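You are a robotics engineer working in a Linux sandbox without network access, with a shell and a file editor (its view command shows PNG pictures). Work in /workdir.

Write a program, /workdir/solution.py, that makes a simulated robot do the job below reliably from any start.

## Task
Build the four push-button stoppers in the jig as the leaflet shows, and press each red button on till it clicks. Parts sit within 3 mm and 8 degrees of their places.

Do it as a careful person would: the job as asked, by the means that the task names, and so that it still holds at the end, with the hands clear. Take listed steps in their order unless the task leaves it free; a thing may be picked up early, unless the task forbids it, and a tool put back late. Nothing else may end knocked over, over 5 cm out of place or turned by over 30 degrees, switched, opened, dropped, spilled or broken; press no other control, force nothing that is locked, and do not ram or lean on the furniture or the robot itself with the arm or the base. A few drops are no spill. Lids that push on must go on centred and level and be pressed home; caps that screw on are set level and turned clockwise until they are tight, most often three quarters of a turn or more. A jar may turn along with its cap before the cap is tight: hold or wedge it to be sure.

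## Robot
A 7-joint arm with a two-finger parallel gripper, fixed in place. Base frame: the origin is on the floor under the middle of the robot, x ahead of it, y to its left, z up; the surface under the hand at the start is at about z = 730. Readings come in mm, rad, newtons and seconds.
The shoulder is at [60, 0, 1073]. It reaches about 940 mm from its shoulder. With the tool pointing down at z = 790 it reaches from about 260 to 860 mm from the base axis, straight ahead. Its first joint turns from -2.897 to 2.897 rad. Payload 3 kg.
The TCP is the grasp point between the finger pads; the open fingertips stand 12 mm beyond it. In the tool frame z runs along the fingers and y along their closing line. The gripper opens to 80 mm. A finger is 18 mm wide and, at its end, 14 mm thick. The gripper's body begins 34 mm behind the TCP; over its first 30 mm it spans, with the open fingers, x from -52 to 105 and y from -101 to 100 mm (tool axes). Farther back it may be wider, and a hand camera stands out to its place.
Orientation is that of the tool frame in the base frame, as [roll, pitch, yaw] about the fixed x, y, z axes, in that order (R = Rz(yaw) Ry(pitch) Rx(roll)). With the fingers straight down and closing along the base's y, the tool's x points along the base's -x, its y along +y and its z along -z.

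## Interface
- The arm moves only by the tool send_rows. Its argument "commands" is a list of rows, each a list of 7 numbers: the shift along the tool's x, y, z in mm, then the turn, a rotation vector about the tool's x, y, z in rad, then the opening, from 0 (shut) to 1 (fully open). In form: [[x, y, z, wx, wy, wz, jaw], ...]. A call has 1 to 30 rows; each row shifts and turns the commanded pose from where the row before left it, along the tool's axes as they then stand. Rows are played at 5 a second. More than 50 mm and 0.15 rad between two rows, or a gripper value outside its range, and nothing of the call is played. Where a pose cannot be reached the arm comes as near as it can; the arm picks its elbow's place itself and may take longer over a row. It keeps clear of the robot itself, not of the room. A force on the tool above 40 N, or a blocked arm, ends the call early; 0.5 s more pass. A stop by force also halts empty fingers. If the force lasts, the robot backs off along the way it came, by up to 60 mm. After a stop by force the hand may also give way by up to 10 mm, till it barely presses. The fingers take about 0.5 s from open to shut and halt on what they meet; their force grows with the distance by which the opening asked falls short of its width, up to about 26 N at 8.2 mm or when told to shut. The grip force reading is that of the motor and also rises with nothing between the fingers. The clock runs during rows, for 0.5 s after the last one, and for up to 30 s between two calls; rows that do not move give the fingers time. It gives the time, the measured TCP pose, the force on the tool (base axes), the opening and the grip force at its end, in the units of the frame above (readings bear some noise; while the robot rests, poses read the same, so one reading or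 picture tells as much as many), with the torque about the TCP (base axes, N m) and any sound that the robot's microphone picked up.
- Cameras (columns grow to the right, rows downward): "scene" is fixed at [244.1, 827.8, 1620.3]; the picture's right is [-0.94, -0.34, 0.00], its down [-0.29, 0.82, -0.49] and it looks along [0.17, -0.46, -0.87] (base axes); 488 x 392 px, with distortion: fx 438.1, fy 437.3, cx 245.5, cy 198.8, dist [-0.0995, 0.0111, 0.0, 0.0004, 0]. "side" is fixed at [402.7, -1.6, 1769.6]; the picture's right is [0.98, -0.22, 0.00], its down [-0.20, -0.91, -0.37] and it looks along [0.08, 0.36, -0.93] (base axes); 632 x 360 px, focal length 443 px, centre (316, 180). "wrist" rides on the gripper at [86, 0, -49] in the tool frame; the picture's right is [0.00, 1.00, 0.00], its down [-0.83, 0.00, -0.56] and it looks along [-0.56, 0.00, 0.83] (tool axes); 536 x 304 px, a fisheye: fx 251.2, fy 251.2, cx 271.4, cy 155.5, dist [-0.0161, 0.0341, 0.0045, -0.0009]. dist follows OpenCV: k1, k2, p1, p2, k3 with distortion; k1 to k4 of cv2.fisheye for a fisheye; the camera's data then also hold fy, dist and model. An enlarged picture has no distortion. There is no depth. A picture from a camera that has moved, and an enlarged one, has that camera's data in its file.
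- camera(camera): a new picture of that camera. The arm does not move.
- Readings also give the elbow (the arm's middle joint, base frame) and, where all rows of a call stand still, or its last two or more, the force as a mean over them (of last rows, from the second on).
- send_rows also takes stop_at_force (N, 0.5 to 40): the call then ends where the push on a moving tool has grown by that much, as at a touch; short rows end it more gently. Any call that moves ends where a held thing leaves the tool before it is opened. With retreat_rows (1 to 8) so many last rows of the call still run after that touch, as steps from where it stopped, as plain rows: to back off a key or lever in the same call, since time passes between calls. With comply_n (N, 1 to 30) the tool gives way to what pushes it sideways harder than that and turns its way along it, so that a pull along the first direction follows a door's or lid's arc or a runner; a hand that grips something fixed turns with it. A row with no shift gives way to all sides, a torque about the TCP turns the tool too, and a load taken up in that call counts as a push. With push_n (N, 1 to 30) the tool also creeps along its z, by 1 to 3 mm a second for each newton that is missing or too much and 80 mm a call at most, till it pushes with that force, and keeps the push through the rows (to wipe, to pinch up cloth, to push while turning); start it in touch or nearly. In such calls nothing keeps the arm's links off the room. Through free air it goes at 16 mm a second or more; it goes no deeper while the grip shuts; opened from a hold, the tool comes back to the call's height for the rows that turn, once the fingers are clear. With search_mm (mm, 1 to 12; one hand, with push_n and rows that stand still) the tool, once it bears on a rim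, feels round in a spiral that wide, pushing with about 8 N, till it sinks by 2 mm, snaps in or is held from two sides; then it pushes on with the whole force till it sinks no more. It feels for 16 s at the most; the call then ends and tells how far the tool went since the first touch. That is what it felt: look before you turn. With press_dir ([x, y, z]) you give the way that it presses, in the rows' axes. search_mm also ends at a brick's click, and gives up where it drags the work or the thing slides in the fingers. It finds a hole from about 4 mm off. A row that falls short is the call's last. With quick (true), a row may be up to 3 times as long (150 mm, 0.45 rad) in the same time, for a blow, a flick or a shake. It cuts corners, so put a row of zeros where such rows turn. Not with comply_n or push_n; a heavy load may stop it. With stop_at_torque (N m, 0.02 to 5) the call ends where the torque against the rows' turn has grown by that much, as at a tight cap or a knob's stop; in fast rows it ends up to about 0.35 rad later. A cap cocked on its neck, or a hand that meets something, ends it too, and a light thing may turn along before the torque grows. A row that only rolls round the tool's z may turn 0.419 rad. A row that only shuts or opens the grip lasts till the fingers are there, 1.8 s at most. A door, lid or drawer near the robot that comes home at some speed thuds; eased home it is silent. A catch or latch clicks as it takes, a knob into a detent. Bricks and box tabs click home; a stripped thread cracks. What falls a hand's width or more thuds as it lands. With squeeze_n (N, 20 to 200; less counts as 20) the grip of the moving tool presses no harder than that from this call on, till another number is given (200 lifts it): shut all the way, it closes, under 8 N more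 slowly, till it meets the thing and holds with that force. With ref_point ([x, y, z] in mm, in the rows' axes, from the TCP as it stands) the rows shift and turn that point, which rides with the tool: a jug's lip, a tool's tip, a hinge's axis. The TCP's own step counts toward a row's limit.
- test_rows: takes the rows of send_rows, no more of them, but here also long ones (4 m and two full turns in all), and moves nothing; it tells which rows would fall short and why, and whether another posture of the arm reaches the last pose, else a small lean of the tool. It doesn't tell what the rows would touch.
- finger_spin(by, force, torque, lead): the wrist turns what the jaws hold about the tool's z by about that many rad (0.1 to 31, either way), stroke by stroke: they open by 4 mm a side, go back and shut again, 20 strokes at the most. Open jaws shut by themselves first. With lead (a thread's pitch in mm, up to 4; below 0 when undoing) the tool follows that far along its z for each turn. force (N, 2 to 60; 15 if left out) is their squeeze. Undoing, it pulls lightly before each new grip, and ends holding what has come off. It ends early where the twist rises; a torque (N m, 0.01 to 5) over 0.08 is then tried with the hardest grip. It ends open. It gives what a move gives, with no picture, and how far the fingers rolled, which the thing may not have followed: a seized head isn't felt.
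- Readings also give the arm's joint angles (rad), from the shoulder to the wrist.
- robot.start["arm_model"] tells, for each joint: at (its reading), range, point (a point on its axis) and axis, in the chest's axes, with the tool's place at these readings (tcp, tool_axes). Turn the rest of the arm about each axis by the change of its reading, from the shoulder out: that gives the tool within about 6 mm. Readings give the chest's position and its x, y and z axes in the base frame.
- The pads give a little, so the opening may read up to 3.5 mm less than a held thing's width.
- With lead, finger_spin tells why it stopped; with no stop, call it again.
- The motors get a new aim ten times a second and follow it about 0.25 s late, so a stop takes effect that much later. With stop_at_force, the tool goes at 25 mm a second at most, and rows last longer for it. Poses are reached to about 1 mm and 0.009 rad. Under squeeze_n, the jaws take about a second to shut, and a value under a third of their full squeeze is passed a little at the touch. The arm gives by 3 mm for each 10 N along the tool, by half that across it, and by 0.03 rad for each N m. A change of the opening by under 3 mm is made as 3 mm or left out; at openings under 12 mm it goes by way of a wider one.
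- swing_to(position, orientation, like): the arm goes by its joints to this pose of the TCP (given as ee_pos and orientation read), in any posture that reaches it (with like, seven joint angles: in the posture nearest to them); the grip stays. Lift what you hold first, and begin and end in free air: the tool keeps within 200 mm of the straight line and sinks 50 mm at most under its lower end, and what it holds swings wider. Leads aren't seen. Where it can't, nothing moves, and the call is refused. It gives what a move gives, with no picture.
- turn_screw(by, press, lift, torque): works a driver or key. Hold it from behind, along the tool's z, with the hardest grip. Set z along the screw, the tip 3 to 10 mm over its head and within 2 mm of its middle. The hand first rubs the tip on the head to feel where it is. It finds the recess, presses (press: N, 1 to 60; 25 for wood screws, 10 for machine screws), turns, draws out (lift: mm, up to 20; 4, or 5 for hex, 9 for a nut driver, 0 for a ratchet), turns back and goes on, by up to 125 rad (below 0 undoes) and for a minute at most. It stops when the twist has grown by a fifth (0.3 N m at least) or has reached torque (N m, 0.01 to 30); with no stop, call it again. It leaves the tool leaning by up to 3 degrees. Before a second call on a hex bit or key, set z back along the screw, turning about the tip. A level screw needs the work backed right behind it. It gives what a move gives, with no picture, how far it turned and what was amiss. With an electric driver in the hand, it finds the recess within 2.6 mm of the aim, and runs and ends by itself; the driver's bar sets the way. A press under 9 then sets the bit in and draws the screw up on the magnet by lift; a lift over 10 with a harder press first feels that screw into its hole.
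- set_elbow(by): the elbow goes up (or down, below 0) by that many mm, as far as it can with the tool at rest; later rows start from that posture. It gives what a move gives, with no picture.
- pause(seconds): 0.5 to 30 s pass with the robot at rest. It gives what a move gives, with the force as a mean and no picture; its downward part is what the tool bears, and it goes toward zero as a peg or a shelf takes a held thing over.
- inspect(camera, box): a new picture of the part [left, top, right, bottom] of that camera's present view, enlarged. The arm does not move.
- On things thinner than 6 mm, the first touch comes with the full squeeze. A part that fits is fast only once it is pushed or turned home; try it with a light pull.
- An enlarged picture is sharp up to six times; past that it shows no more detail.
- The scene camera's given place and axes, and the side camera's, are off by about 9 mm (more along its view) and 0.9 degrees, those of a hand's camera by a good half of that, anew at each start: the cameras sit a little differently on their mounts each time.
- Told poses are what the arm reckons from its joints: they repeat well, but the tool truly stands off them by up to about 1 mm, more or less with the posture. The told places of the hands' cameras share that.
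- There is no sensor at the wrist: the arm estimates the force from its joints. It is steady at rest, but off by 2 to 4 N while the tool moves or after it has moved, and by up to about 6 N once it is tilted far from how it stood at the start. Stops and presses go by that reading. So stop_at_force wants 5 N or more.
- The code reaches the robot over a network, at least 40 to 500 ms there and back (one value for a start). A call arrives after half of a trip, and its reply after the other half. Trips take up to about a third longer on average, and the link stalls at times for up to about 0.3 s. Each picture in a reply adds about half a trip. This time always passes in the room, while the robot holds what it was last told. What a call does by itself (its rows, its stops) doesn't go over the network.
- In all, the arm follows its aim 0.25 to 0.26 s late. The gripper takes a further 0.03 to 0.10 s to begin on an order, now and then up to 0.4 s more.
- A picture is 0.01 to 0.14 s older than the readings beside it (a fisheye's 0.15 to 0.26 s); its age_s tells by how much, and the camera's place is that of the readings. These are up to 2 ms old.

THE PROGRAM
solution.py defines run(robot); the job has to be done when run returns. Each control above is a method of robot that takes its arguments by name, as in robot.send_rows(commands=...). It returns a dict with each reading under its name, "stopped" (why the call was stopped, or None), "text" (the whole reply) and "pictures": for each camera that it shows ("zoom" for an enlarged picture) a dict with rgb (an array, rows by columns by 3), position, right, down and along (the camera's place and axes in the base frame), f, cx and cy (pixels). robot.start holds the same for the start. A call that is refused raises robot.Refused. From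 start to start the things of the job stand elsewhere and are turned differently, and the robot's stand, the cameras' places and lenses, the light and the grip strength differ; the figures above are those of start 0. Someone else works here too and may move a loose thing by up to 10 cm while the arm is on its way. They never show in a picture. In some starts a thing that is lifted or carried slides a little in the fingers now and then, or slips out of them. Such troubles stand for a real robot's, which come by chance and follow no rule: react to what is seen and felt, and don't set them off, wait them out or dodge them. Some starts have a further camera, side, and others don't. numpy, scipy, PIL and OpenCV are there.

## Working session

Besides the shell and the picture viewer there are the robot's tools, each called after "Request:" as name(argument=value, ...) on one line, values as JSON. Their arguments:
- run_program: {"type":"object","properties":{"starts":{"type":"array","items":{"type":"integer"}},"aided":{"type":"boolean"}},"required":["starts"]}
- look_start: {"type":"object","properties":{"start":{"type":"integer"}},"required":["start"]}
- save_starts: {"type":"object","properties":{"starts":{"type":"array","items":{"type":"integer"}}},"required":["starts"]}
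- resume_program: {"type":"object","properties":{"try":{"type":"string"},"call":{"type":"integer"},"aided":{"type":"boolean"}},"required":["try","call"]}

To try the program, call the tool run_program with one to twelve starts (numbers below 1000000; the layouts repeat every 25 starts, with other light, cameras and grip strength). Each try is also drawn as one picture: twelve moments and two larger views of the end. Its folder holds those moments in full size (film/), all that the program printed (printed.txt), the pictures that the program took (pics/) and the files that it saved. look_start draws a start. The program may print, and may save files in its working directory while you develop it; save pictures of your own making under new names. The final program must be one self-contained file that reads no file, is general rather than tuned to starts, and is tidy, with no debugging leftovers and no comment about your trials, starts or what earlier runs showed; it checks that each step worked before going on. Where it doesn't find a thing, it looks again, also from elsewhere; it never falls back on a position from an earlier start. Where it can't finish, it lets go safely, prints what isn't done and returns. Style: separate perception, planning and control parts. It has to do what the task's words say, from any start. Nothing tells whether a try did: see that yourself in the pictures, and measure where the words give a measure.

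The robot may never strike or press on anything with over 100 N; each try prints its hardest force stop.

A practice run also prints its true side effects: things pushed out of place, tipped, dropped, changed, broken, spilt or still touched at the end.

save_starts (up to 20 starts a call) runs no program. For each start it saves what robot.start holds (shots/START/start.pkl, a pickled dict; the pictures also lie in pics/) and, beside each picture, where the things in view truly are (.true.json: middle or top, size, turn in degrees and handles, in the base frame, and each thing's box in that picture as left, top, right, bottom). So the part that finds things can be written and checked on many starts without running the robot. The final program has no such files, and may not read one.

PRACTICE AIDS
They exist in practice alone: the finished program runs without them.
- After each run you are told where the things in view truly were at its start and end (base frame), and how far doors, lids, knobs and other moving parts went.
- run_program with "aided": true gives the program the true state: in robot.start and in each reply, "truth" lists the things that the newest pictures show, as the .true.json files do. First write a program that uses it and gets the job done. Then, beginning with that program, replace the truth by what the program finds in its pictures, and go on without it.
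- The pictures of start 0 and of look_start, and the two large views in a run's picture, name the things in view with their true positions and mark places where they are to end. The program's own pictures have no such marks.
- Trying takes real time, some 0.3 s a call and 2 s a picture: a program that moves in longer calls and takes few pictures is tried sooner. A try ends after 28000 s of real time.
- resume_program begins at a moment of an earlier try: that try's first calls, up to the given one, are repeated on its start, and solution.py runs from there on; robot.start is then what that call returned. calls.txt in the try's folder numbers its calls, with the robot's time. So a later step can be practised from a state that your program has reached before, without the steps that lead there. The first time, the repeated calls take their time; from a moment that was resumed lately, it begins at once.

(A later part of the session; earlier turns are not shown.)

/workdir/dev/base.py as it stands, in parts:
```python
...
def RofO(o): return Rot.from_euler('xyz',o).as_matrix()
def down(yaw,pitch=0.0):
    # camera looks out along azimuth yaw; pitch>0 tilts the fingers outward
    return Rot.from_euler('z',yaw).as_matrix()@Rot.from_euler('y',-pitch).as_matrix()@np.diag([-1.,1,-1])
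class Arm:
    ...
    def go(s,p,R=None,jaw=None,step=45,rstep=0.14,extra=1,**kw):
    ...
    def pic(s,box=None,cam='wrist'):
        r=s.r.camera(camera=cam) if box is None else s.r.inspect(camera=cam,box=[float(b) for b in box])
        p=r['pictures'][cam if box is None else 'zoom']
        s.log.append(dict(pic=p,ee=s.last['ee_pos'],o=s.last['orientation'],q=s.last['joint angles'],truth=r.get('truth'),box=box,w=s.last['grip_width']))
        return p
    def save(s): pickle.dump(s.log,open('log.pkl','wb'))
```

```bash
cd /workdir; grep -v "^\[(" runs/003_start0/printed.txt | cut -c1-260; ls runs/003_start0 runs/003_start0/pics | grep -v json; cat > dev/mont.py <<'E'
import sys,cv2,numpy as np
def mont(ims,out,cols=3,scale=1.0):
    h=max(i.shape[0] for i in ims); w=max(i.shape[1] for i in ims)
    rows=(len(ims)+cols-1)//cols
    M=np.zeros((rows*h,cols*w,3),np.uint8)
    for k,i in enumerate(ims):
        M[k//cols*h:k//cols*h+i.shape[0],k%cols*w:k%cols*w+i.shape[1]]=i
    if scale!=1: M=cv2.resize(M,None,fx=scale,fy=scale,interpolation=cv2.INTER_CUBIC if scale>1 else cv2.INTER_AREA)
    cv2.imwrite(out,M)
if __name__=='__main__':
    out,cols,scale=sys.argv[1],int(sys.argv[2]),float(sys.argv[3])
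    ims=[]
    for f in sys.argv[4:]:
        i=cv2.imread(f); cv2.putText(i,f.split('/')[-1][:-4],(3,12),0,0.4,(0,255,255),1); ims.append(i)
    mont(ims,out,cols,scale)
E
python3 dev/mont.py /tmp/a.png 3 1.1 $(ls runs/003_start0/pics/*.png | grep -v 000_ | head -15)
```

```text
go [400. 300. 980.] err [ 0.9 -0.3  0.1] [ 0.0021  0.0029 -0.0013] F [0.2, 2.0, 0.5] w 79.9 0.0 None t 2.2 []
clock: 2.2
ee_pos: [400.9, 299.7, 980.1]
orientation: [3.138, 0.0, -2.183]
ft_force: [0.2, 2.0, 0.5]
torque: [-0.23, 0.06, 0.02]
grip_width: 79.9
grip_force: 0.0
joint angles: [1.147, -0.164, -0.428, 2.498, -0.091, 0.796, -0.171]
elbow: [99.8, 5.9, 1397.0]
joints allow a turn about the tool's z of: [2.269, -4.189]
chest position: [-0.0, -0.0, 1073.0]
chest axes: [[1.0, -0.0001, 0.0], [0.0001, 1.0, 0.0], [0.0, 0.0, 1.0]]
go [480. 370. 900.] err [ 0.3 -0.3 -0.6] [ 0.0009  0.0013 -0.0013] F [0.3, 2.0, 1.0] w 79.9 0.0 None t 3.9 []
go [480. 370. 830.] err [ 0.5 -0.1  0. ] [ 0.0026  0.0002 -0.0033] F [-0.4, 2.0, -2.1] w 79.9 0.1 None t 5.6 []
go [444. 290. 830.] err [ 0.1 -0.2  0.3] [ 0.0034 -0.0004 -0.0033] F [-2.3, 1.4, 0.2] w 79.9 0.0 None t 7.4 []
go [351. 342. 830.] err [-0.1 -0.7 -0.3] [ 0.0026  0.0002 -0.0033] F [-0.1, 1.8, 0.6] w 79.9 0.0 None t 9.3 []
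go [351. 342. 780.] err [ 0.1 -0.2  0.1] [ 0.0026  0.0002 -0.0033] F [0.2, 2.3, 0.7] w 79.9 0.0 None t 10.5 []
go [351. 342. 830.] err [ 0.2 -0.7 -0.6] [ 0.0026  0.0002 -0.0033] F [1.0, 0.7, 0.5] w 79.9 0.0 None t 12.2 []
go [459. 531. 830.] err [ 0.3 -0.1 -0.1] [ 0.0036 -0.002   0.0006] F [-2.3, 1.4, 0.8] w 79.9 0.0 None t 14.5 []
go [459. 531. 800.] err [ 1.  -0.3 -0.2] [0.0006 0.     0.0006] F [-1.0, 1.9, -0.8] w 79.9 0.0 None t 15.6 []
go [459. 531. 850.] err [ 0.6 -0.2 -0.1] [ 0.0016 -0.002   0.0006] F [-0.1, 1.7, -0.1] w 79.9 0.1 None t 17.3 []
go [546.  62. 850.] err [-0.5  0.  -0.2] [0.0016 0.     0.0006] F [0.0, 1.6, 0.1] w 79.9 0.0 None t 20.4 []
go [546.  62. 810.] err [-0.3 -0.1 -0.1] [0.0016 0.     0.0006] F [-0.2, 2.7, 1.4] w 79.9 0.1 None t 21.4 []
go [546.  62. 850.] err [-0.3 -0.2 -0.6] [-0.0016  0.004  -0.0004] F [-0.9, 2.4, 2.4] w 0.0 19.9 None t 23.6 []
runs/003_start0:
calls.txt
film
film.png
log.pkl
pics
printed.txt
solution.py

runs/003_start0/pics:
000_scene.png
000_side.png
000_wrist.png
002_wrist.png
004_wrist.png
005_zoom.png
008_wrist.png
009_zoom.png
011_wrist.png
012_zoom.png
015_wrist.png
017_zoom.png
021_wrist.png
023_zoom.png
028_wrist.png
029_zoom.png
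031_wrist.png
032_zoom.png
033_scene.png
034_side.png
```

View /tmp/a.png

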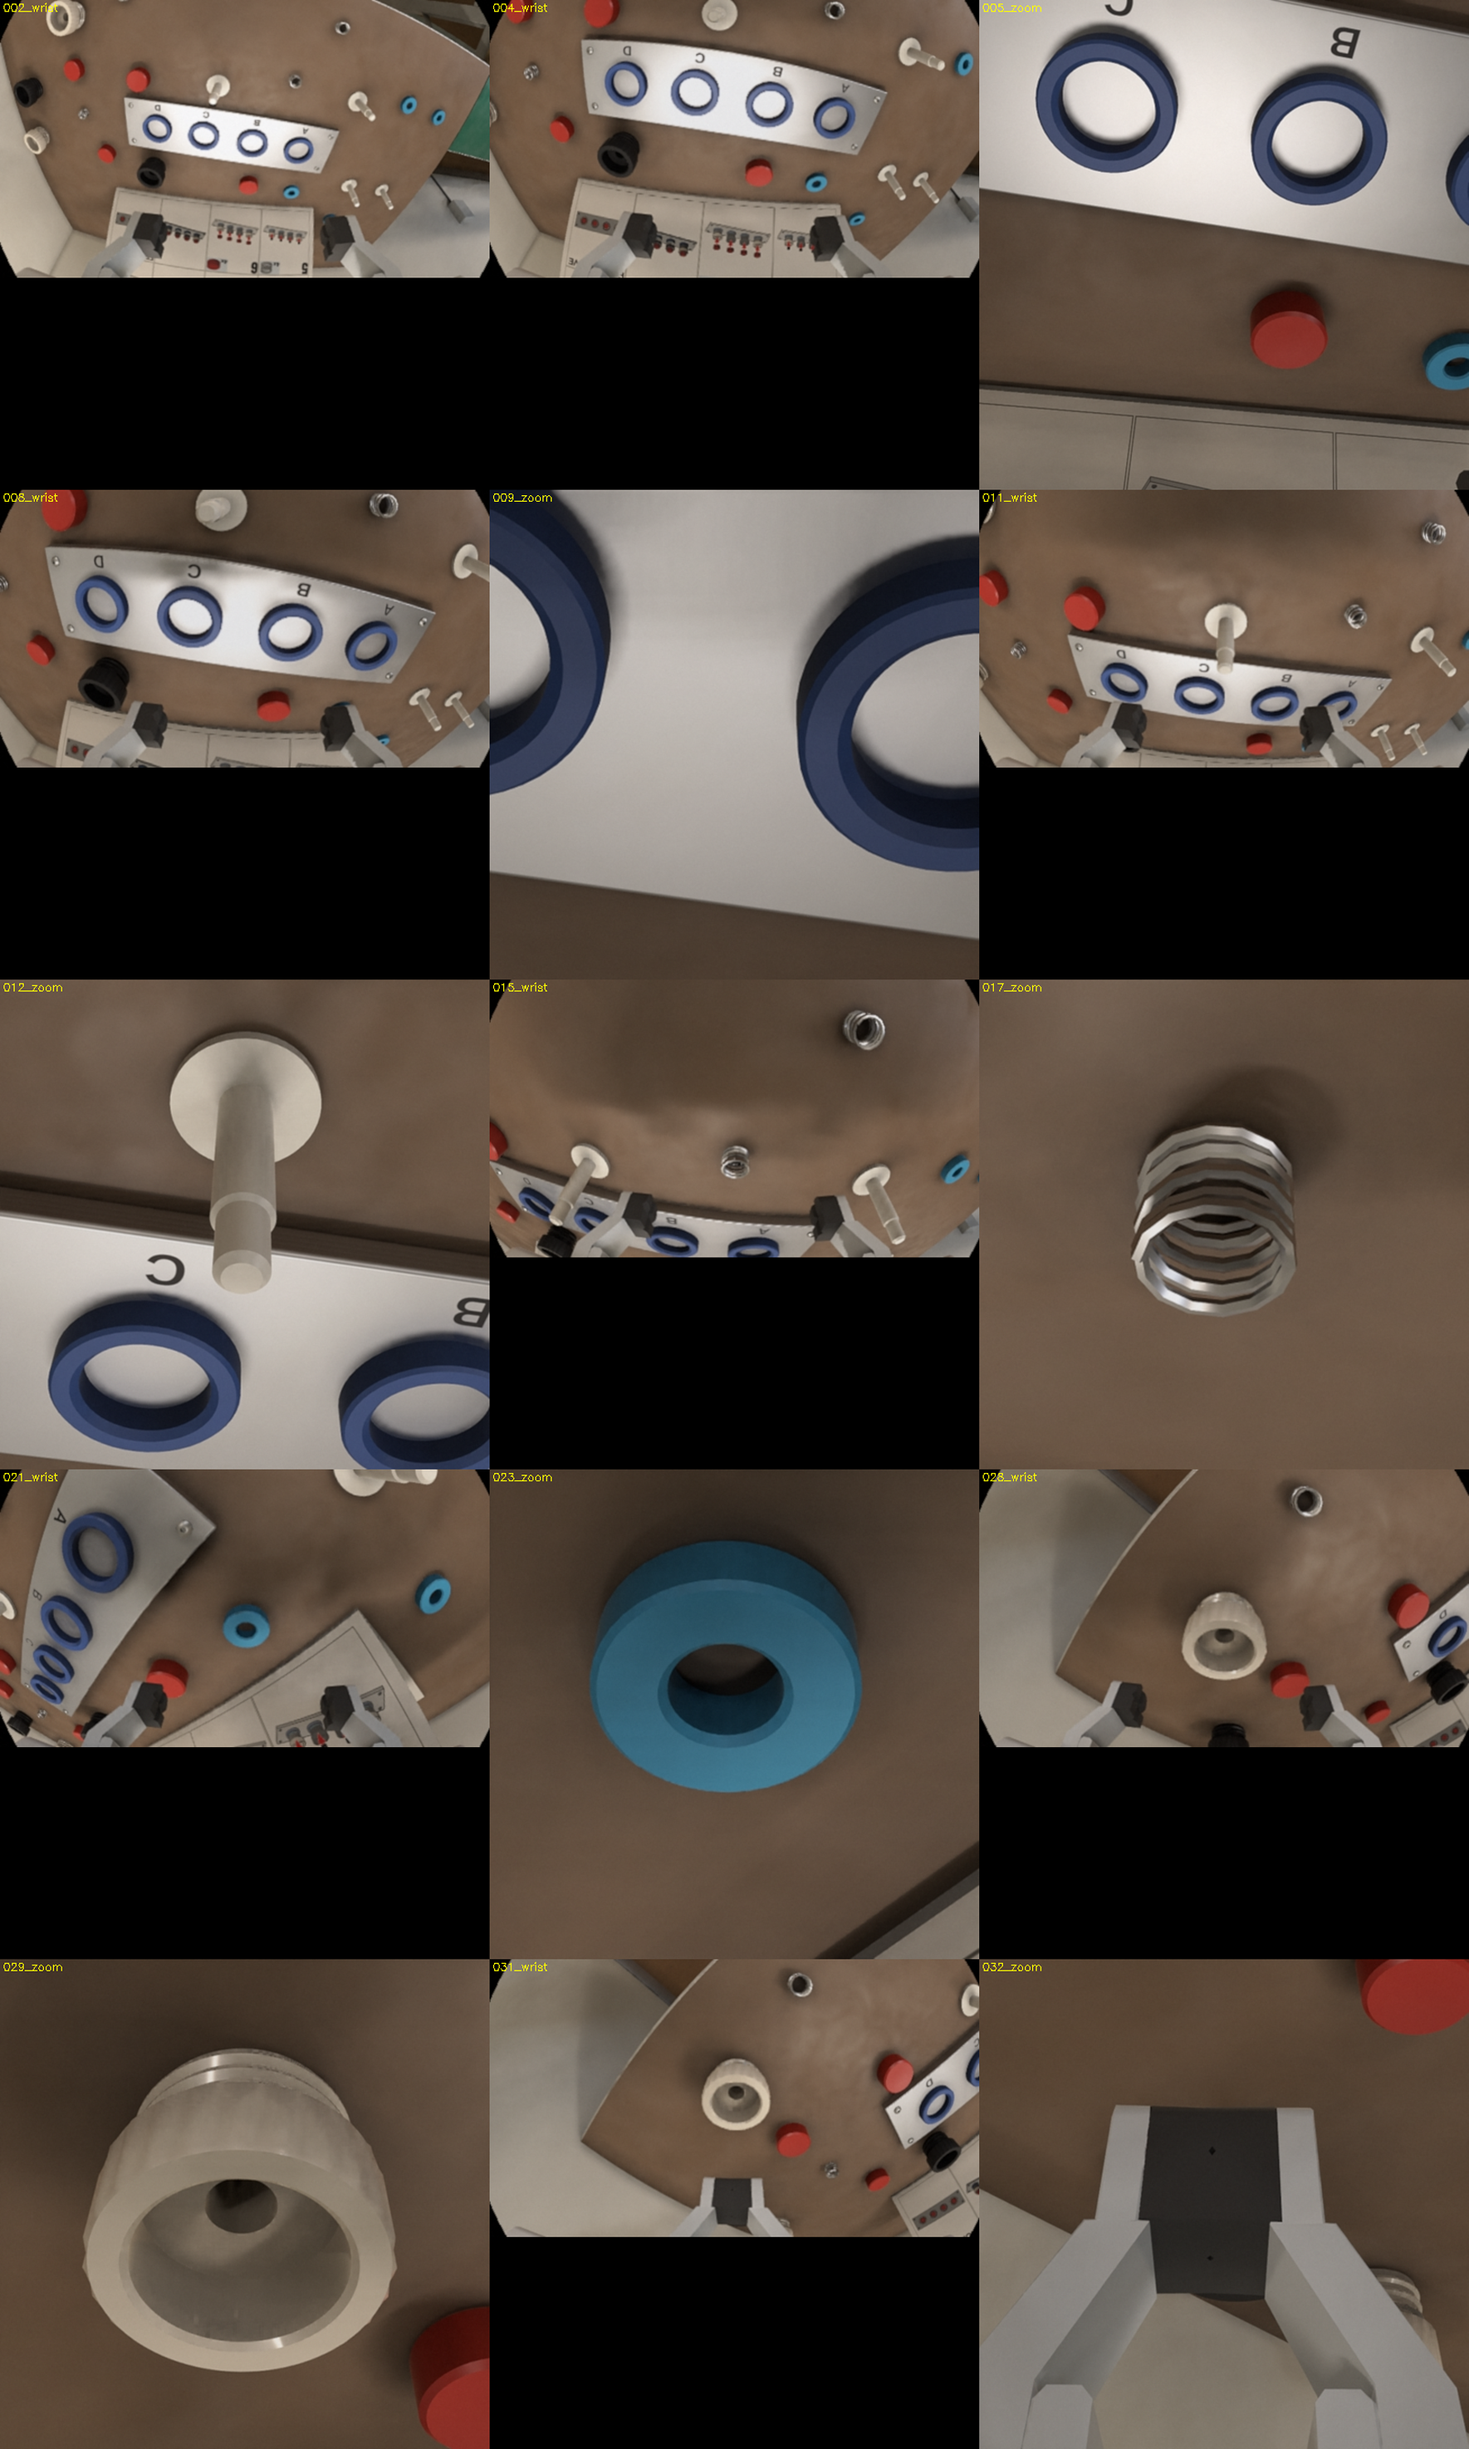

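```bash
cd /workdir; for i in 011_wrist 012_zoom 017_zoom 032_zoom 005_zoom; do cat runs/003_start0/pics/$i.json; echo; done; cat runs/003_start0/calls.txt | head -12; python3 - <<'E'
import json,glob,numpy as np
for s in range(12):
    T={}
    for f in glob.glob(f'shots/{s}/pics/*.true.json'):
        for t in json.load(open(f))['things']:
            T[(t['name'],tuple(t['centre']))]=t
    from collections import Counter
    P=np.array([k[1] for k in T])
    r=np.hypot(P[:,0],P[:,1]); az=np.degrees(np.arctan2(P[:,1],P[:,0]))
    D=np.linalg.norm(P[:,None,:2]-P[None,:,:2],axis=2)+np.eye(len(P))*999
    print(s,dict(Counter(k[0] for k in T)),set((t['name'][:9],tuple(t['size']),t['foot_top_z'][0]) for t in T.values()),r.min().round(),r.max().round(),az.min().round(),az.max().round(),D.min().round())
E
```

```text
{"position": [394.7, 219.9, 879.0], "right": [-0.8172, 0.5763, 0.0015], "down": [0.4767, 0.6745, 0.5638], "along": [0.3241, 0.4615, -0.8259], "f": 251.2, "cx": 271.4, "cy": 155.5, "fy": 251.2, "dist": [-0.0161, 0.0341, 0.0045, -0.0009], "model": "fisheye", "age_s": 0.23}
{"position": [394.7, 220.0, 879.0], "right": [-0.8172, 0.5763, 0.0015], "down": [0.4768, 0.6747, 0.5634], "along": [0.3238, 0.4612, -0.8262], "f": 906.5, "cx": 273.6, "cy": 172.4, "age_s": 0.228}
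{"position": [301.7, 271.7, 828.9], "right": [-0.8174, 0.5761, 0.0015], "down": [0.4768, 0.6749, 0.5632], "along": [0.3235, 0.461, -0.8263], "f": 1434.1, "cx": 270.3, "cy": 4.6, "age_s": 0.243}
{"position": [460.0, 61.9, 898.6], "right": [-0.0002, 1.0, -0.0021], "down": [0.8288, 0.0014, 0.5595], "along": [0.5595, -0.0017, -0.8288], "f": 820.2, "cx": 273.6, "cy": -124.6, "age_s": 0.23}
{"position": [430.8, 299.5, 948.1], "right": [-0.8174, 0.576, 0.0018], "down": [0.4768, 0.675, 0.5631], "along": [0.3231, 0.4612, -0.8264], "f": 690.9, "cx": 272.4, "cy": 269.4, "age_s": 0.232}
1 2.2 s send_rows
2 2.4 s camera
3 3.9 s send_rows
4 4.1 s camera
5 4.3 s inspect
6 5.6 s send_rows
7 5.8 s camera
8 6.0 s inspect
9 7.4 s send_rows
10 7.5 s camera
11 7.7 s inspect
12 9.3 s send_rows
0 {'valve stem': 4, 'valve seal': 4, 'cream stopper body': 2, 'button spring': 4, 'black stopper body': 2} {('button sp', (16.0, 16.0, 14.0), 730.0), ('valve ste', (32.0, 32.0, 56.0), 730.0), ('valve sea', (30.0, 30.0, 9.0), 730.0), ('black sto', (50.0, 50.0, 38.0), 730.0), ('cream sto', (50.0, 50.0, 38.0), 730.0)} 403.0 823.0 5.0 76.0 88.0
1 {'valve stem': 4, 'valve seal': 4, 'cream stopper body': 2, 'button spring': 4, 'black stopper body': 2} {('button sp', (16.0, 16.0, 14.0), 730.0), ('valve ste', (32.0, 32.0, 56.0), 730.0), ('valve sea', (30.0, 30.0, 9.0), 730.0), ('black sto', (50.0, 50.0, 38.0), 730.0), ('cream sto', (50.0, 50.0, 38.0), 730.0)} 354.0 794.0 4.0 85.0 52.0
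2 {'valve stem': 4, 'valve seal': 4, 'cream stopper body': 2, 'button spring': 3, 'black stopper body': 2, 'push button': 1} {('button sp', (16.0, 16.0, 14.0), 730.0), ('valve ste', (32.0, 32.0, 56.0), 730.0), ('valve sea', (30.0, 30.0, 9.0), 730.0), ('push butt', (34.0, 34.0, 17.0), 730.0), ('black sto', (50.0, 50.0, 38.0), 730.0), ('cream sto', (50.0, 50.0, 38.0), 730.0)} 421.0 745.0 -2.0 74.0 59.0
3 {'valve stem': 4, 'valve seal': 4, 'cream stopper body': 2, 'button spring': 4, 'black stopper body': 2} {('button sp', (16.0, 16.0, 14.0), 730.0), ('valve ste', (32.0, 32.0, 56.0), 730.0), ('valve sea', (30.0, 30.0, 9.0), 730.0), ('black sto', (50.0, 50.0, 38.0), 730.0), ('cream sto', (50.0, 50.0, 38.0), 730.0)} 456.0 939.0 -50.0 14.0 52.0
4 {'valve stem': 4, 'valve seal': 4, 'cream stopper body': 2, 'button spring': 4, 'black stopper body': 2} {('button sp', (16.0, 16.0, 14.0), 730.0), ('valve ste', (32.0, 32.0, 56.0), 730.0), ('valve sea', (30.0, 30.0, 9.0), 730.0), ('black sto', (50.0, 50.0, 38.0), 730.0), ('cream sto', (50.0, 50.0, 38.0), 730.0)} 509.0 941.0 10.0 69.0 53.0
5 {'valve stem': 4, 'valve seal': 4, 'cream stopper body': 2, 'button spring': 4, 'black stopper body': 2} {('button sp', (16.0, 16.0, 14.0), 730.0), ('valve ste', (32.0, 32.0, 56.0), 730.0), ('valve sea', (30.0, 30.0, 9.0), 730.0), ('black sto', (50.0, 50.0, 38.0), 730.0), ('cream sto', (50.0, 50.0, 38.0), 730.0)} 447.0 873.0 -2.0 70.0 62.0
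6 {'valve stem': 4, 'valve seal': 4, 'cream stopper body': 2, 'button spring': 4, 'black stopper body': 2} {('button sp', (16.0, 16.0, 14.0), 730.0), ('valve ste', (32.0, 32.0, 56.0), 730.0), ('valve sea', (30.0, 30.0, 9.0), 730.0), ('black sto', (50.0, 50.0, 38.0), 730.0), ('cream sto', (50.0, 50.0, 38.0), 730.0)} 439.0 897.0 -1.0 68.0 59.0
7 {'valve stem': 4, 'valve seal': 4, 'cream stopper body': 2, 'button spring': 4, 'black stopper body': 2} {('button sp', (16.0, 16.0, 14.0), 730.0), ('valve ste', (32.0, 32.0, 56.0), 730.0), ('valve sea', (30.0, 30.0, 9.0), 730.0), ('black sto', (50.0, 50.0, 38.0), 730.0), ('cream sto', (50.0, 50.0, 38.0), 730.0)} 373.0 777.0 10.0 71.0 64.0
8 {'valve stem': 4, 'valve seal': 4, 'cream stopper body': 2, 'button spring': 4, 'black stopper body': 2} {('button sp', (16.0, 16.0, 14.0), 730.0), ('valve ste', (32.0, 32.0, 56.0), 730.0), ('valve sea', (30.0, 30.0, 9.0), 730.0), ('black sto', (50.0, 50.0, 38.0), 730.0), ('cream sto', (50.0, 50.0, 38.0), 730.0)} 348.0 768.0 -4.0 74.0 67.0
9 {'valve stem': 4, 'valve seal': 4, 'cream stopper body': 2, 'button spring': 4, 'black stopper body': 2} {('button sp', (16.0, 16.0, 14.0), 730.0), ('valve ste', (32.0, 32.0, 56.0), 730.0), ('valve sea', (30.0, 30.0, 9.0), 730.0), ('black sto', (50.0, 50.0, 38.0), 730.0), ('cream sto', (50.0, 50.0, 38.0), 730.0)} 337.0 840.0 -10.0 75.0 53.0
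10 {'valve stem': 4, 'valve seal': 4, 'cream stopper body': 2, 'button spring': 4, 'black stopper body': 2} {('button sp', (16.0, 16.0, 14.0), 730.0), ('valve ste', (32.0, 32.0, 56.0), 730.0), ('valve sea', (30.0, 30.0, 9.0), 730.0), ('black sto', (50.0, 50.0, 38.0), 730.0), ('cream sto', (50.0, 50.0, 38.0), 730.0)} 480.0 930.0 11.0 74.0 51.0
11 {'valve stem': 4, 'valve seal': 4, 'cream stopper body': 2, 'button spring': 4, 'black stopper body': 2} {('button sp', (16.0, 16.0, 14.0), 730.0), ('valve ste', (32.0, 32.0, 56.0), 730.0), ('valve sea', (30.0, 30.0, 9.0), 730.0), ('black sto', (50.0, 50.0, 38.0), 730.0), ('cream sto', (50.0, 50.0, 38.0), 730.0)} 442.0 791.0 10.0 73.0 50.0
```

View /workdir/runs/003_start0/film.png

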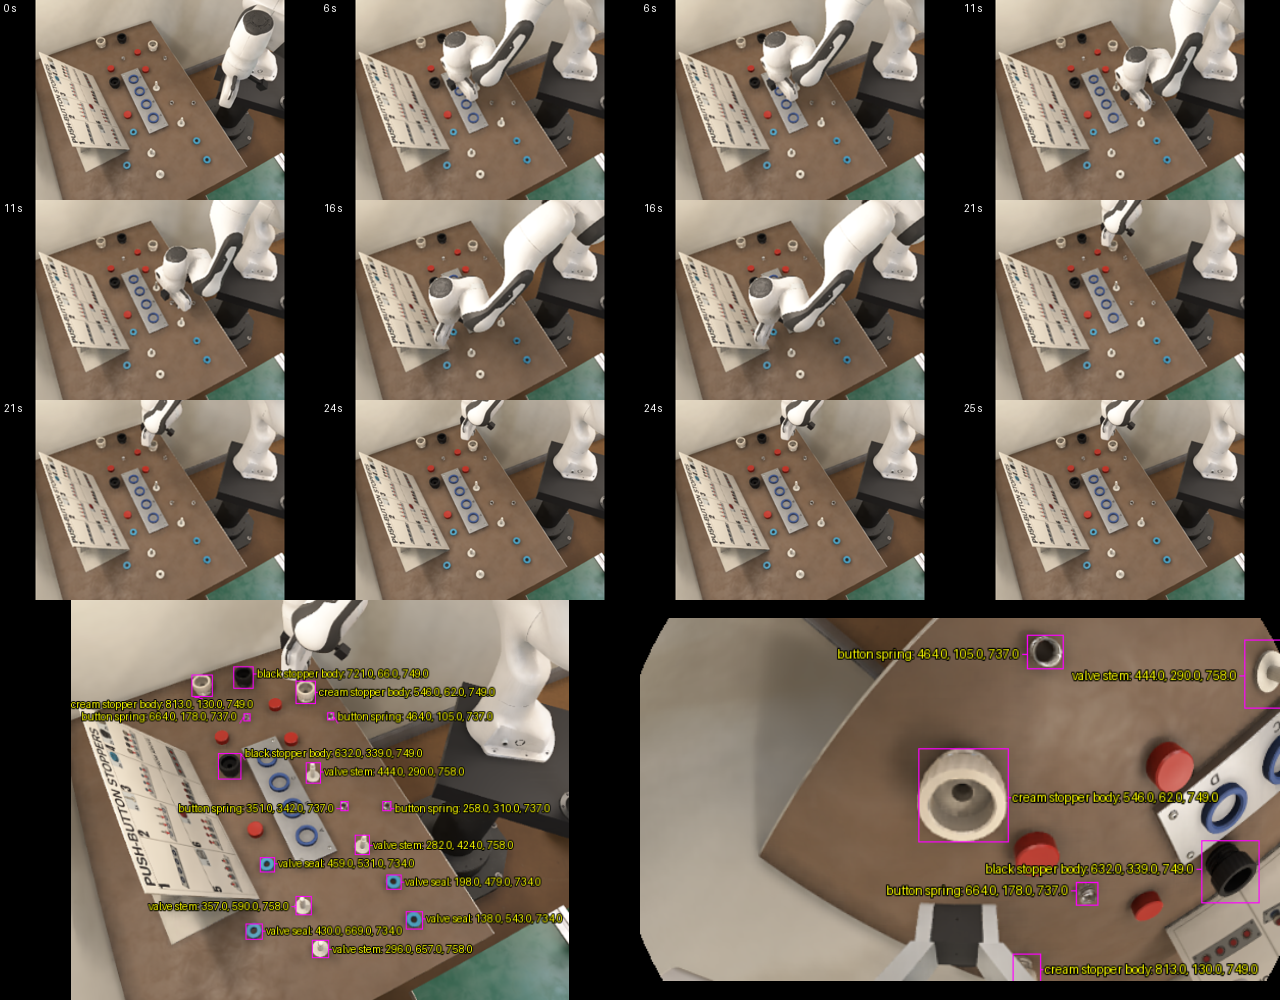

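```bash
cd /workdir; python3 - <<'E'
import json,glob,numpy as np,pickle
for s in range(12):
    d=pickle.load(open(f'shots/{s}/start.pkl','rb'))
    T={}
    for f in glob.glob(f'shots/{s}/pics/*.true.json'):
        for t in json.load(open(f))['things']:
            T[(t['name'],tuple(t['centre']))]=t
    P=np.array([k[1] for k in T]); m=d['arm_model']
    sh=np.array(d['chest position'])+np.array(m['point'][0])@np.array(d['chest axes'])
    r=np.hypot(*(P-sh)[:,:2].T)
    print(s,d['chest position'],d['chest axes'][0],m['point'][0],d['joint angles'],r.min().round(),np.sort(r)[-3:].round(), list(T)[r.argmax()][0])
E
```

```text
0 [-0.0, -0.0, 1073.0] [1.0, 0.0004, 0.0] [60.0, 0.0, 0.0] [1.276, -0.401, 0.026, 2.691, 0.012, 0.85, 1.29] 368.0 [698. 764. 764.] valve seal
1 [0.1, -0.1, 1073.1] [1.0, 0.0004, 0.0] [60.0, 0.0, 0.0] [1.337, -0.405, 0.133, 2.747, 0.073, 0.798, 1.408] 307.0 [663. 672. 760.] valve seal
2 [-0.1, -0.0, 1072.9] [1.0, 0.0004, 0.0] [60.0, 0.0, 0.0] [1.297, -0.305, 0.026, 2.574, 0.01, 0.873, 1.316] 380.0 [667. 677. 688.] push button
3 [-0.0, 0.0, 1073.1] [1.0, -0.0002, 0.0] [60.0, 0.0, 0.0] [0.033, -0.194, 0.007, 2.321, 0.002, 1.016, 0.04] 397.0 [718. 752. 890.] cream stopper body
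4 [-0.0, -0.0, 1073.1] [1.0, 0.0, 0.0] [60.0, 0.0, 0.0] [0.466, -0.124, 0.005, 2.464, 0.0, 0.799, 0.473] 468.0 [773. 774. 885.] black stopper body
5 [0.0, 0.0, 1073.0] [1.0, 0.0004, 0.0] [60.0, 0.0, 0.0] [0.389, -0.033, 0.035, 2.316, 0.002, 0.859, 0.422] 408.0 [738. 771. 815.] cream stopper body
6 [-0.0, 0.1, 1073.1] [1.0, 0.0004, 0.0] [60.0, 0.0, 0.0] [0.175, -0.058, 0.01, 2.416, 0.002, 0.784, 0.183] 393.0 [690. 821. 838.] black stopper body
7 [0.3, 0.1, 1073.0] [1.0, 0.0, 0.0] [60.0, 0.0, 0.0] [-0.038, -0.253, -0.066, 2.576, -0.023, 0.819, -0.087] 329.0 [647. 671. 721.] black stopper body
8 [-0.1, 0.3, 1073.1] [1.0, 0.0004, 0.0] [60.0, 0.0, 0.0] [1.22, -0.309, 0.019, 2.662, 0.009, 0.789, 1.232] 307.0 [652. 679. 709.] cream stopper body
9 [-0.1, -0.2, 1073.0] [1.0, 0.0, 0.0] [60.0, 0.0, 0.0] [0.087, -0.244, 0.009, 2.583, 0.003, 0.803, 0.094] 301.0 [650. 667. 780.] cream stopper body
10 [0.1, 0.2, 1073.1] [1.0, 0.0004, 0.0] [60.0, 0.0, 0.0] [0.368, -0.162, 0.003, 2.503, 0.0, 0.801, 0.372] 442.0 [684. 791. 871.] black stopper body
11 [0.1, -0.1, 1073.2] [1.0, 0.0, 0.0] [60.0, 0.0, 0.0] [0.227, -0.339, 0.003, 2.496, 0.002, 0.984, 0.229] 405.0 [684. 697. 732.] cream stopper body
```

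```bash
cd /workdir; cat > dev/cam.py <<'E'
import numpy as np, cv2
from scipy.spatial.transform import Rotation as Rot
class View:
    def __init__(s,pic,delta=None):
        s.pic=pic; s.rgb=np.asarray(pic['rgb']); s.h,s.w=s.rgb.shape[:2]
        s.f=np.array([pic['f'],pic.get('fy',pic['f'])]); s.c=np.array([pic['cx'],pic['cy']])
        s.model=pic.get('model'); s.dist=np.asarray(pic.get('dist',[0]*5),float)
        A=np.array([pic['right'],pic['down'],pic['along']],float).T
        u,_,vt=np.linalg.svd(A); s.R0=u@vt; s.p0=np.array(pic['position'],float)
        s.set(np.zeros(6) if delta is None else delta)
    def set(s,d):
        s.p=s.p0+s.R0@d[:3]; s.R=s.R0@Rot.from_rotvec(d[3:]).as_matrix(); return s
    def project(s,P):
        Q=(np.asarray(P,float)-s.p)@s.R
        if s.model=='fisheye':
            r=np.hypot(Q[...,0],Q[...,1])+1e-9; t=np.arctan2(r,Q[...,2]); k=s.dist; t2=t*t
            xy=Q[...,:2]*(t*(1+t2*(k[0]+t2*(k[1]+t2*(k[2]+t2*k[3]))))/r)[...,None]
            xy=np.where((t<1.4)[...,None],xy,1e3)
        else:
            z=Q[...,2:]; xy=Q[...,:2]/np.maximum(z,1e-3)
            if s.model=='radial':
                k1,k2,p1,p2,k3=s.dist; x,y=xy[...,0],xy[...,1]; r2=x*x+y*y; g=1+r2*(k1+r2*(k2+r2*k3))
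                xy=np.where((r2<1.2)[...,None],np.stack([x*g+2*p1*x*y+p2*(r2+2*x*x),y*g+p1*(r2+2*y*y)+2*p2*x*y],-1),1e3)
        return xy*s.f+s.c
    def ray(s,uv):
        uv=np.asarray(uv,float); sh=uv.shape[:-1]; xy=((uv-s.c)/s.f).reshape(-1,1,2)
        if s.model=='fisheye': xy=cv2.fisheye.undistortPoints(xy,np.eye(3),s.dist[:4])
        elif s.model=='radial': xy=cv2.undistortPoints(xy,np.eye(3),s.dist)
        d=np.concatenate([xy.reshape(*sh,2),np.ones((*sh,1))],-1)@s.R.T
        return d/np.linalg.norm(d,axis=-1,keepdims=True)
    def on_plane(s,uv,z):
        d=s.ray(uv); return s.p+d*((z-s.p[2])/d[...,2:])
    def sample(s,P,img=None):
        uv=s.project(P).astype(np.float32)
        return cv2.remap(s.rgb if img is None else img,uv[...,0],uv[...,1],cv2.INTER_LINEAR)
def grid(x0,x1,y0,y1,res,z):
    X,Y=np.meshgrid(np.arange(x0,x1,res),np.arange(y0,y1,res)); return np.stack([X,Y,np.full_like(X,z,dtype=float)],-1).astype(float)
def find_jig(view,pitch=70.0):
    res=3.0; G=grid(-150,1100,-900,1000,res,742)
    im=view.sample(G).astype(np.float32)
    blue=np.clip((im[...,2]-0.5*(im[...,0]+im[...,1]))/(im.sum(-1)/3+25),0,0.6)
    k=np.hypot(*np.meshgrid(*[np.arange(-11,12)*res]*2))
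    ring=((k>16)&(k<25)).astype(np.float32); off=((k<11)|((k>29)&(k<33))).astype(np.float32)
    resp=cv2.filter2D(blue,-1,ring/ring.sum()-off/off.sum())
    best=(-1,)
    idx=np.argwhere((resp==cv2.dilate(resp,np.ones((9,9))))&(resp>0.03))
    idx=idx[np.argsort(-resp[tuple(idx.T)])][:12]
    P=G[tuple(idx.T)][:,:2]
    for i in range(len(P)):
        for j in range(i):
            d=P[j]-P[i]; L=np.linalg.norm(d)
            if abs(L-3*pitch)>30: continue
            Q=P[i]+np.outer(np.arange(4)/3,d)
            sc=np.mean([resp[int(round((q[1]+900)/res)),int(round((q[0]+150)/res))] for q in Q])
            if sc>best[0]: best=(sc,Q)
    return best
E
cat > /tmp/m.py <<'E'
import sys; sys.path.insert(0,'dev')
from cam import *; from mont import mont
import pickle,json,glob
ims=[]
for s in range(12):
    d=pickle.load(open(f'shots/{s}/start.pkl','rb'))
    out=[]
    for c,p in d['pictures'].items():
        b=find_jig(View(p)); 
        if b[0]>0: out.append((c,round(float(b[0]),2),b[1].mean(0).round().tolist(),round(np.linalg.norm(b[1][0]-b[1][3])/3,1)))
    print(s,out)
    v=View(d['pictures']['scene']); Q=find_jig(v)[1]; c=Q.mean(0); u=(Q[3]-Q[0]); u/=np.linalg.norm(u); n=np.array([-u[1],u[0]])
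    if n@c<0: u,n=-u,-n
    G=grid(-600,600,-450,350,2,730); W=np.concatenate([c+G[...,:1]*u-G[...,1:2]*n,G[...,2:]],-1)
    im=np.ascontiguousarray(v.sample(W)[...,::-1]); ims.append(im)
    T={}
    for f in glob.glob(f'shots/{s}/pics/*.true.json'):
        for t in json.load(open(f))['things']: T[(t['name'],tuple(t['centre']))]=t
    P=np.array([k[1][:2] for k in T])-c
    print('   jig',c.round(),np.degrees(np.arctan2(n[1],n[0])).round(),'u',(P@u).min().round(),(P@u).max().round(),'v',(P@n).min().round(),(P@n).max().round(),'shoulder',(np.array([u,n])@([60,0]-c)).round())
mont(ims,'/tmp/a.png',3)
E
python3 /tmp/m.py
```

```text
0 [('scene', 0.31, [498.0, 368.0], np.float64(75.7)), ('wrist', 0.26, [484.0, 362.0], np.float64(73.6)), ('side', 0.08, [472.0, 362.0], np.float64(75.0))]
   jig [498. 368.] 46.0 u -380.0 391.0 v -211.0 168.0 shoulder [ -55. -569.]
1 [('scene', 0.34, [408.0, 368.0], np.float64(74.2)), ('wrist', 0.31, [416.0, 363.0], np.float64(75.7)), ('side', 0.31, [417.0, 364.0], np.float64(75.7))]
   jig [408. 368.] 44.0 u -327.0 402.0 v -211.0 235.0 shoulder [  19. -506.]
2 [('scene', 0.3, [490.0, 376.0], np.float64(75.0)), ('wrist', 0.29, [483.0, 360.0], np.float64(76.4)), ('side', 0.16, [477.0, 357.0], np.float64(75.0))]
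   jig [490. 376.] 45.0 u -378.0 356.0 v -209.0 74.0 shoulder [ -38. -571.]
3 [('scene', 0.22, [608.0, -225.0], np.float64(74.0)), ('wrist', 0.29, [606.0, -232.0], np.float64(75.0)), ('side', 0.22, [608.0, -232.0], np.float64(75.0))]
   jig [ 608. -225.] 1.0 u -398.0 379.0 v -190.0 163.0 shoulder [-232. -544.]
4 [('scene', 0.26, [554.0, 446.0], np.float64(75.0)), ('wrist', 0.32, [566.0, 441.0], np.float64(77.1)), ('side', 0.36, [552.0, 435.0], np.float64(75.0))]
   jig [554. 446.] 45.0 u -332.0 385.0 v -216.0 150.0 shoulder [ -34. -664.]
5 [('scene', 0.34, [591.0, 333.0], np.float64(76.4)), ('wrist', 0.29, [580.0, 322.0], np.float64(75.0)), ('side', 0.22, [596.0, 321.0], np.float64(75.7))]
   jig [591. 333.] 45.0 u -415.0 377.0 v -215.0 126.0 shoulder [-140. -611.]
6 [('scene', 0.25, [524.0, 327.0], np.float64(75.7)), ('wrist', 0.27, [518.0, 334.0], np.float64(76.4)), ('side', 0.37, [512.0, 322.0], np.float64(75.0))]
   jig [524. 327.] 44.0 u -361.0 429.0 v -211.0 148.0 shoulder [ -91. -560.]
7 [('scene', 0.3, [537.0, 327.0], np.float64(76.4)), ('wrist', 0.24, [514.0, 338.0], np.float64(76.4)), ('side', 0.26, [522.0, 322.0], np.float64(75.7))]
   jig [537. 327.] 45.0 u -408.0 206.0 v -239.0 100.0 shoulder [-106. -569.]
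8 [('scene', 0.31, [495.0, 260.0], np.float64(77.1)), ('wrist', 0.29, [477.0, 290.0], np.float64(74.2)), ('side', 0.17, [490.0, 292.0], np.float64(75.0))]
   jig [495. 260.] 44.0 u -433.0 332.0 v -187.0 132.0 shoulder [-120. -492.]
9 [('scene', 0.32, [522.0, 246.0], np.float64(76.4)), ('wrist', 0.28, [516.0, 256.0], np.float64(75.7)), ('side', 0.33, [507.0, 264.0], np.float64(73.5))]
   jig [522. 246.] 45.0 u -418.0 368.0 v -207.0 141.0 shoulder [-153. -501.]
10 [('scene', 0.34, [532.0, 414.0], np.float64(77.1)), ('wrist', 0.3, [520.0, 408.0], np.float64(78.5)), ('side', 0.35, [508.0, 400.0], np.float64(75.0))]
   jig [532. 414.] 46.0 u -371.0 419.0 v -198.0 136.0 shoulder [ -47. -626.]
11 [('scene', 0.21, [506.0, 406.0], np.float64(75.0)), ('wrist', 0.22, [519.0, 400.0], np.float64(74.2)), ('side', 0.08, [522.0, 381.0], np.float64(76.4))]
   jig [506. 406.] 45.0 u -337.0 380.0 v -204.0 82.0 shoulder [ -28. -602.]
```

View /tmp/a.png

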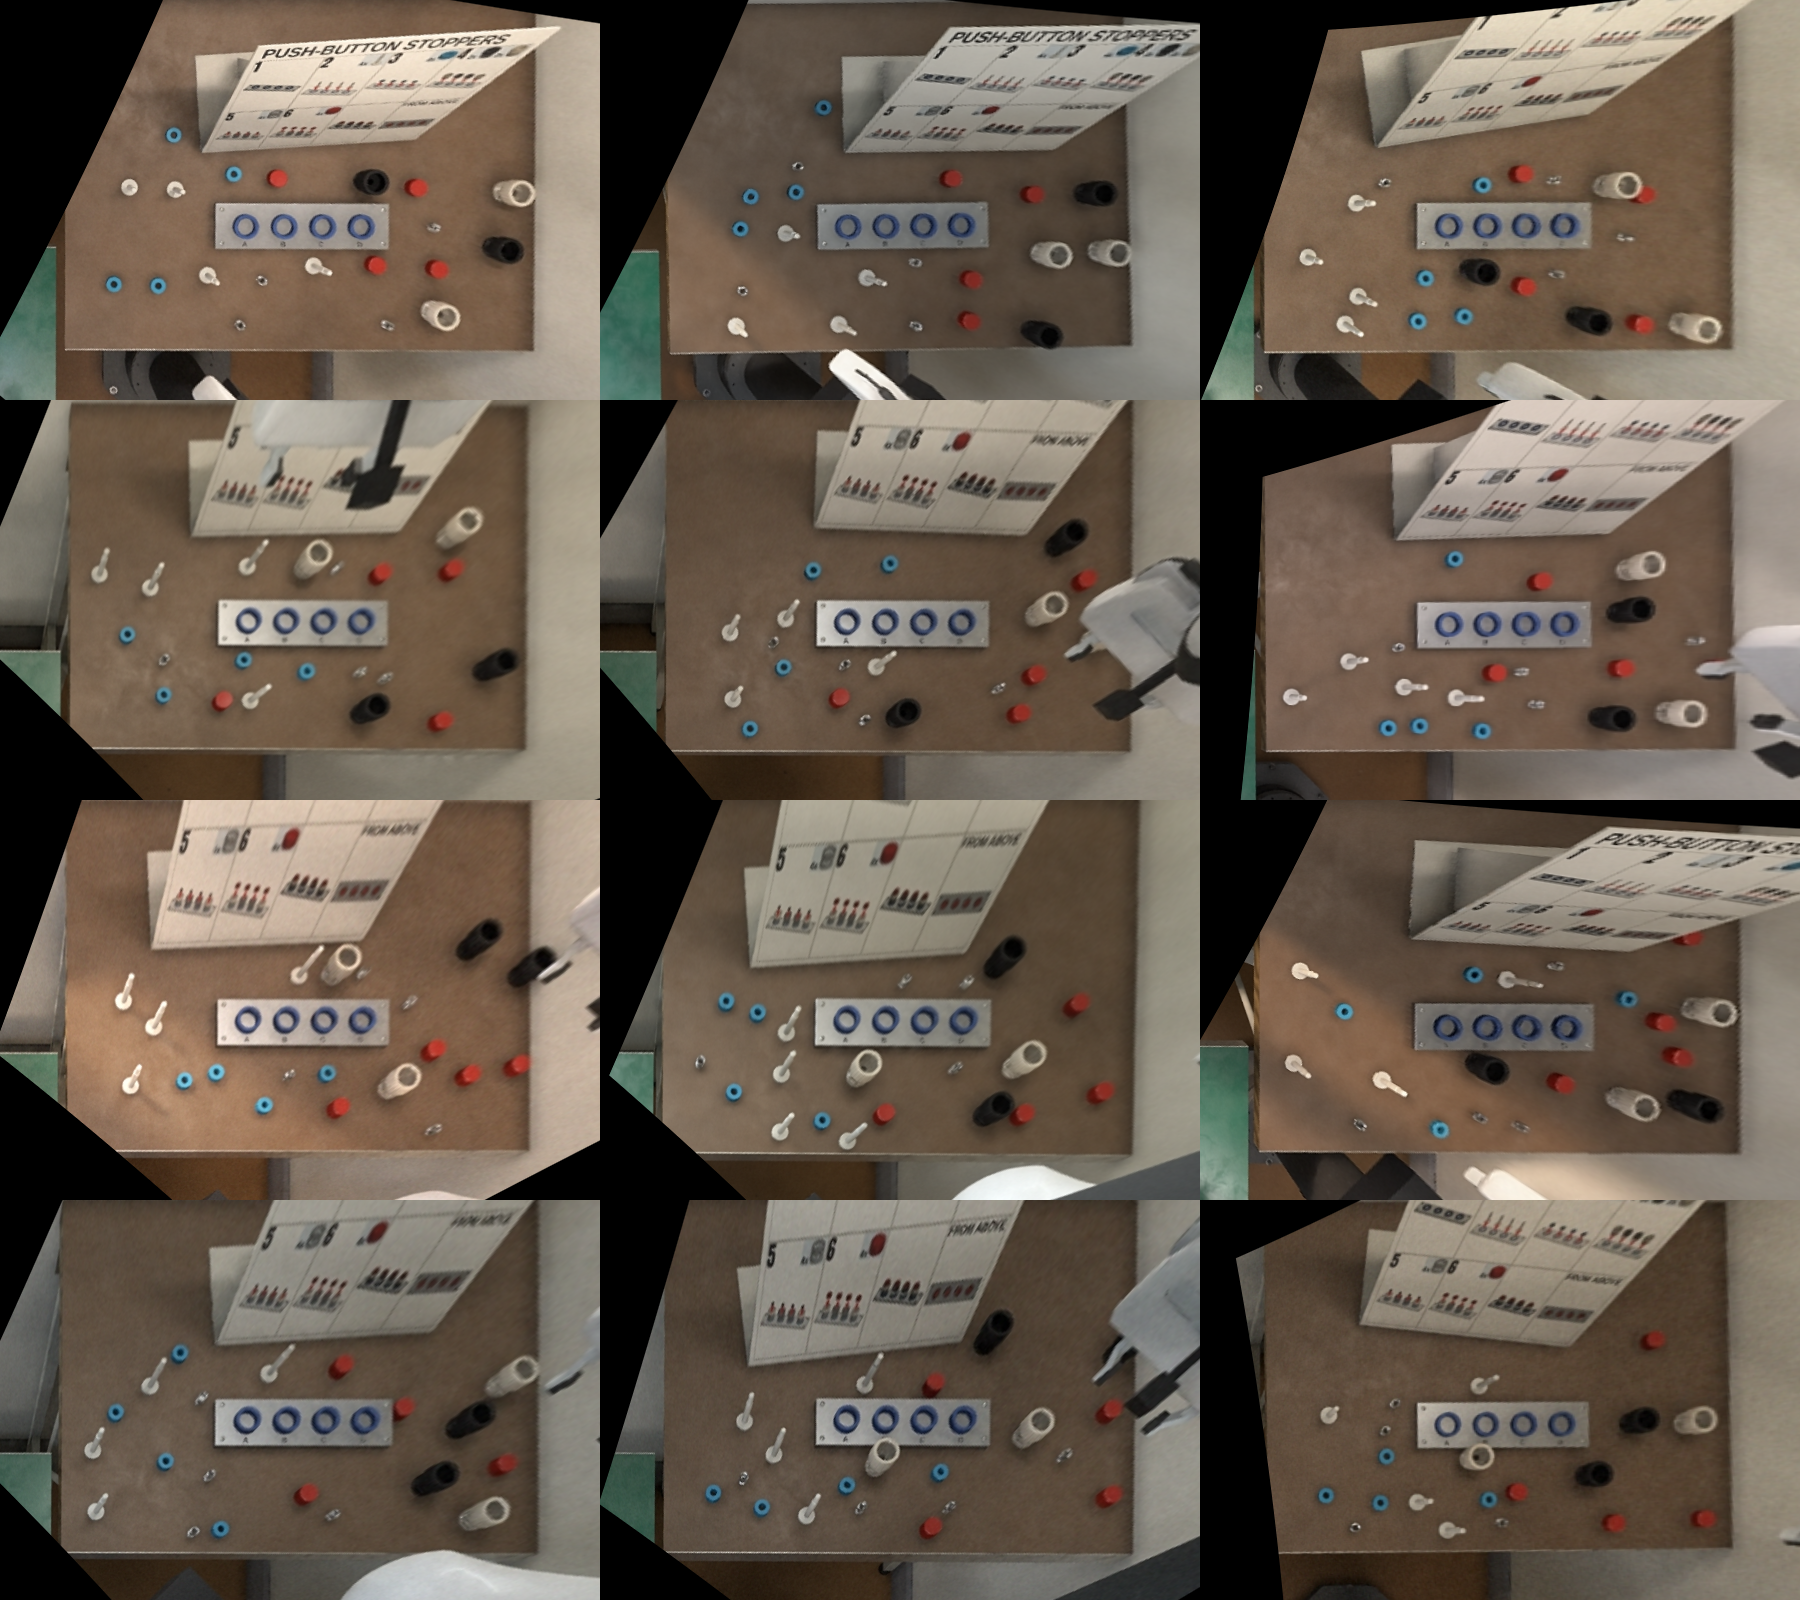

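```bash
cd /workdir; sed -i 's/pitch=70.0/pitch=75.0/' dev/cam.py; cat >> dev/base.py <<'E'
class Eye:
    def __init__(s,arm):
        s.a=arm; st=arm.r.start; s.w=dict(st['pictures']['wrist']); v=View(s.w); R=RofO(st['orientation'])
        s.t=R.T@(v.p-st['ee_pos']); s.M=R.T@v.R
    def now(s):
        v=View(s.w); R=RofO(s.a.last['orientation']); v.p=s.a.last['ee_pos']+R@s.t; v.R=R@s.M; return v
    def zoom(s,P,margin=6,tag=None):
        uv=s.now().project(np.array(P,float).reshape(-1,3)); lo=np.clip(uv.min(0)-margin,0,[535,303]); hi=np.clip(uv.max(0)+margin,1,[536,304])
        p=s.a.pic([*lo,*hi]); s.a.log[-1]['tag']=tag; return p
    def full(s,tag=None):
        p=s.a.pic(); s.a.log[-1]['tag']=tag; return p
    def pose(s,target,R,dist,ang=0.0):
        d=R@s.M@np.array([0,np.sin(ang),np.cos(ang)]); return np.array(target)-d*dist-R@s.t
E
cat dev/cam.py dev/base.py > solution.py; cat >> solution.py <<'E'
def run(robot):
    a=Arm(robot); e=Eye(a)
    Q=find_jig(View(robot.start['pictures']['scene']))[1]
    c=Q.mean(0); u=(Q[3]-Q[0]); u/=np.linalg.norm(u); n=np.array([-u[1],u[0]])
    if n@c<0: u,n=-u,-n
    az=np.arctan2(n[1],n[0])
    J=lambda uu,vv,z: np.array([*(c+uu*u+vv*n),z])
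    a.go([*a.p[:2],1050]); 
    R=down(az); a.go(e.pose(J(0,0,742),R,400),R)
    p=e.full('jig0'); Q=find_jig(View(p))[1]; c=Q.mean(0)
    for uu in (-300,0,300):
        a.go(J(uu,-150,1000),down(az)); e.full('survey')
        for du in (-90,90):
            e.zoom([J(uu+du+i*110,vv,730) for i in (-1,1) for vv in (-230,150)],0,'surveyz')
    R=down(az,np.radians(30)); a.go(e.pose(J(0,220,860),R,450,-0.1),R); e.full('leaf'); 
    a.pic([110,10,430,280]); a.log[-1]['tag']='leafz'
    box=[J(i*140,j*30,742) for i in (-1,1) for j in (-1,1)]
    for yaw,pit,D,ang in ((0,20,280,0),(0,0,260,0),(0,-30,280,0),(70,0,300,0),(-70,0,300,0),(0,0,190,0)):
        R=down(az+np.radians(yaw),np.radians(pit)); a.go(e.pose(J(0,0,742),R,D,ang),R,extra=2); e.zoom(box,4,'cal')
    for jaw in (1,0.5,0):
        a.go(a.p,jaw=jaw,extra=4); w=40+95*jaw; a.pic([271-w,205,271+w,304]); a.log[-1]['tag']='fing'
    a.save()
E
```

```text
(no output)
```

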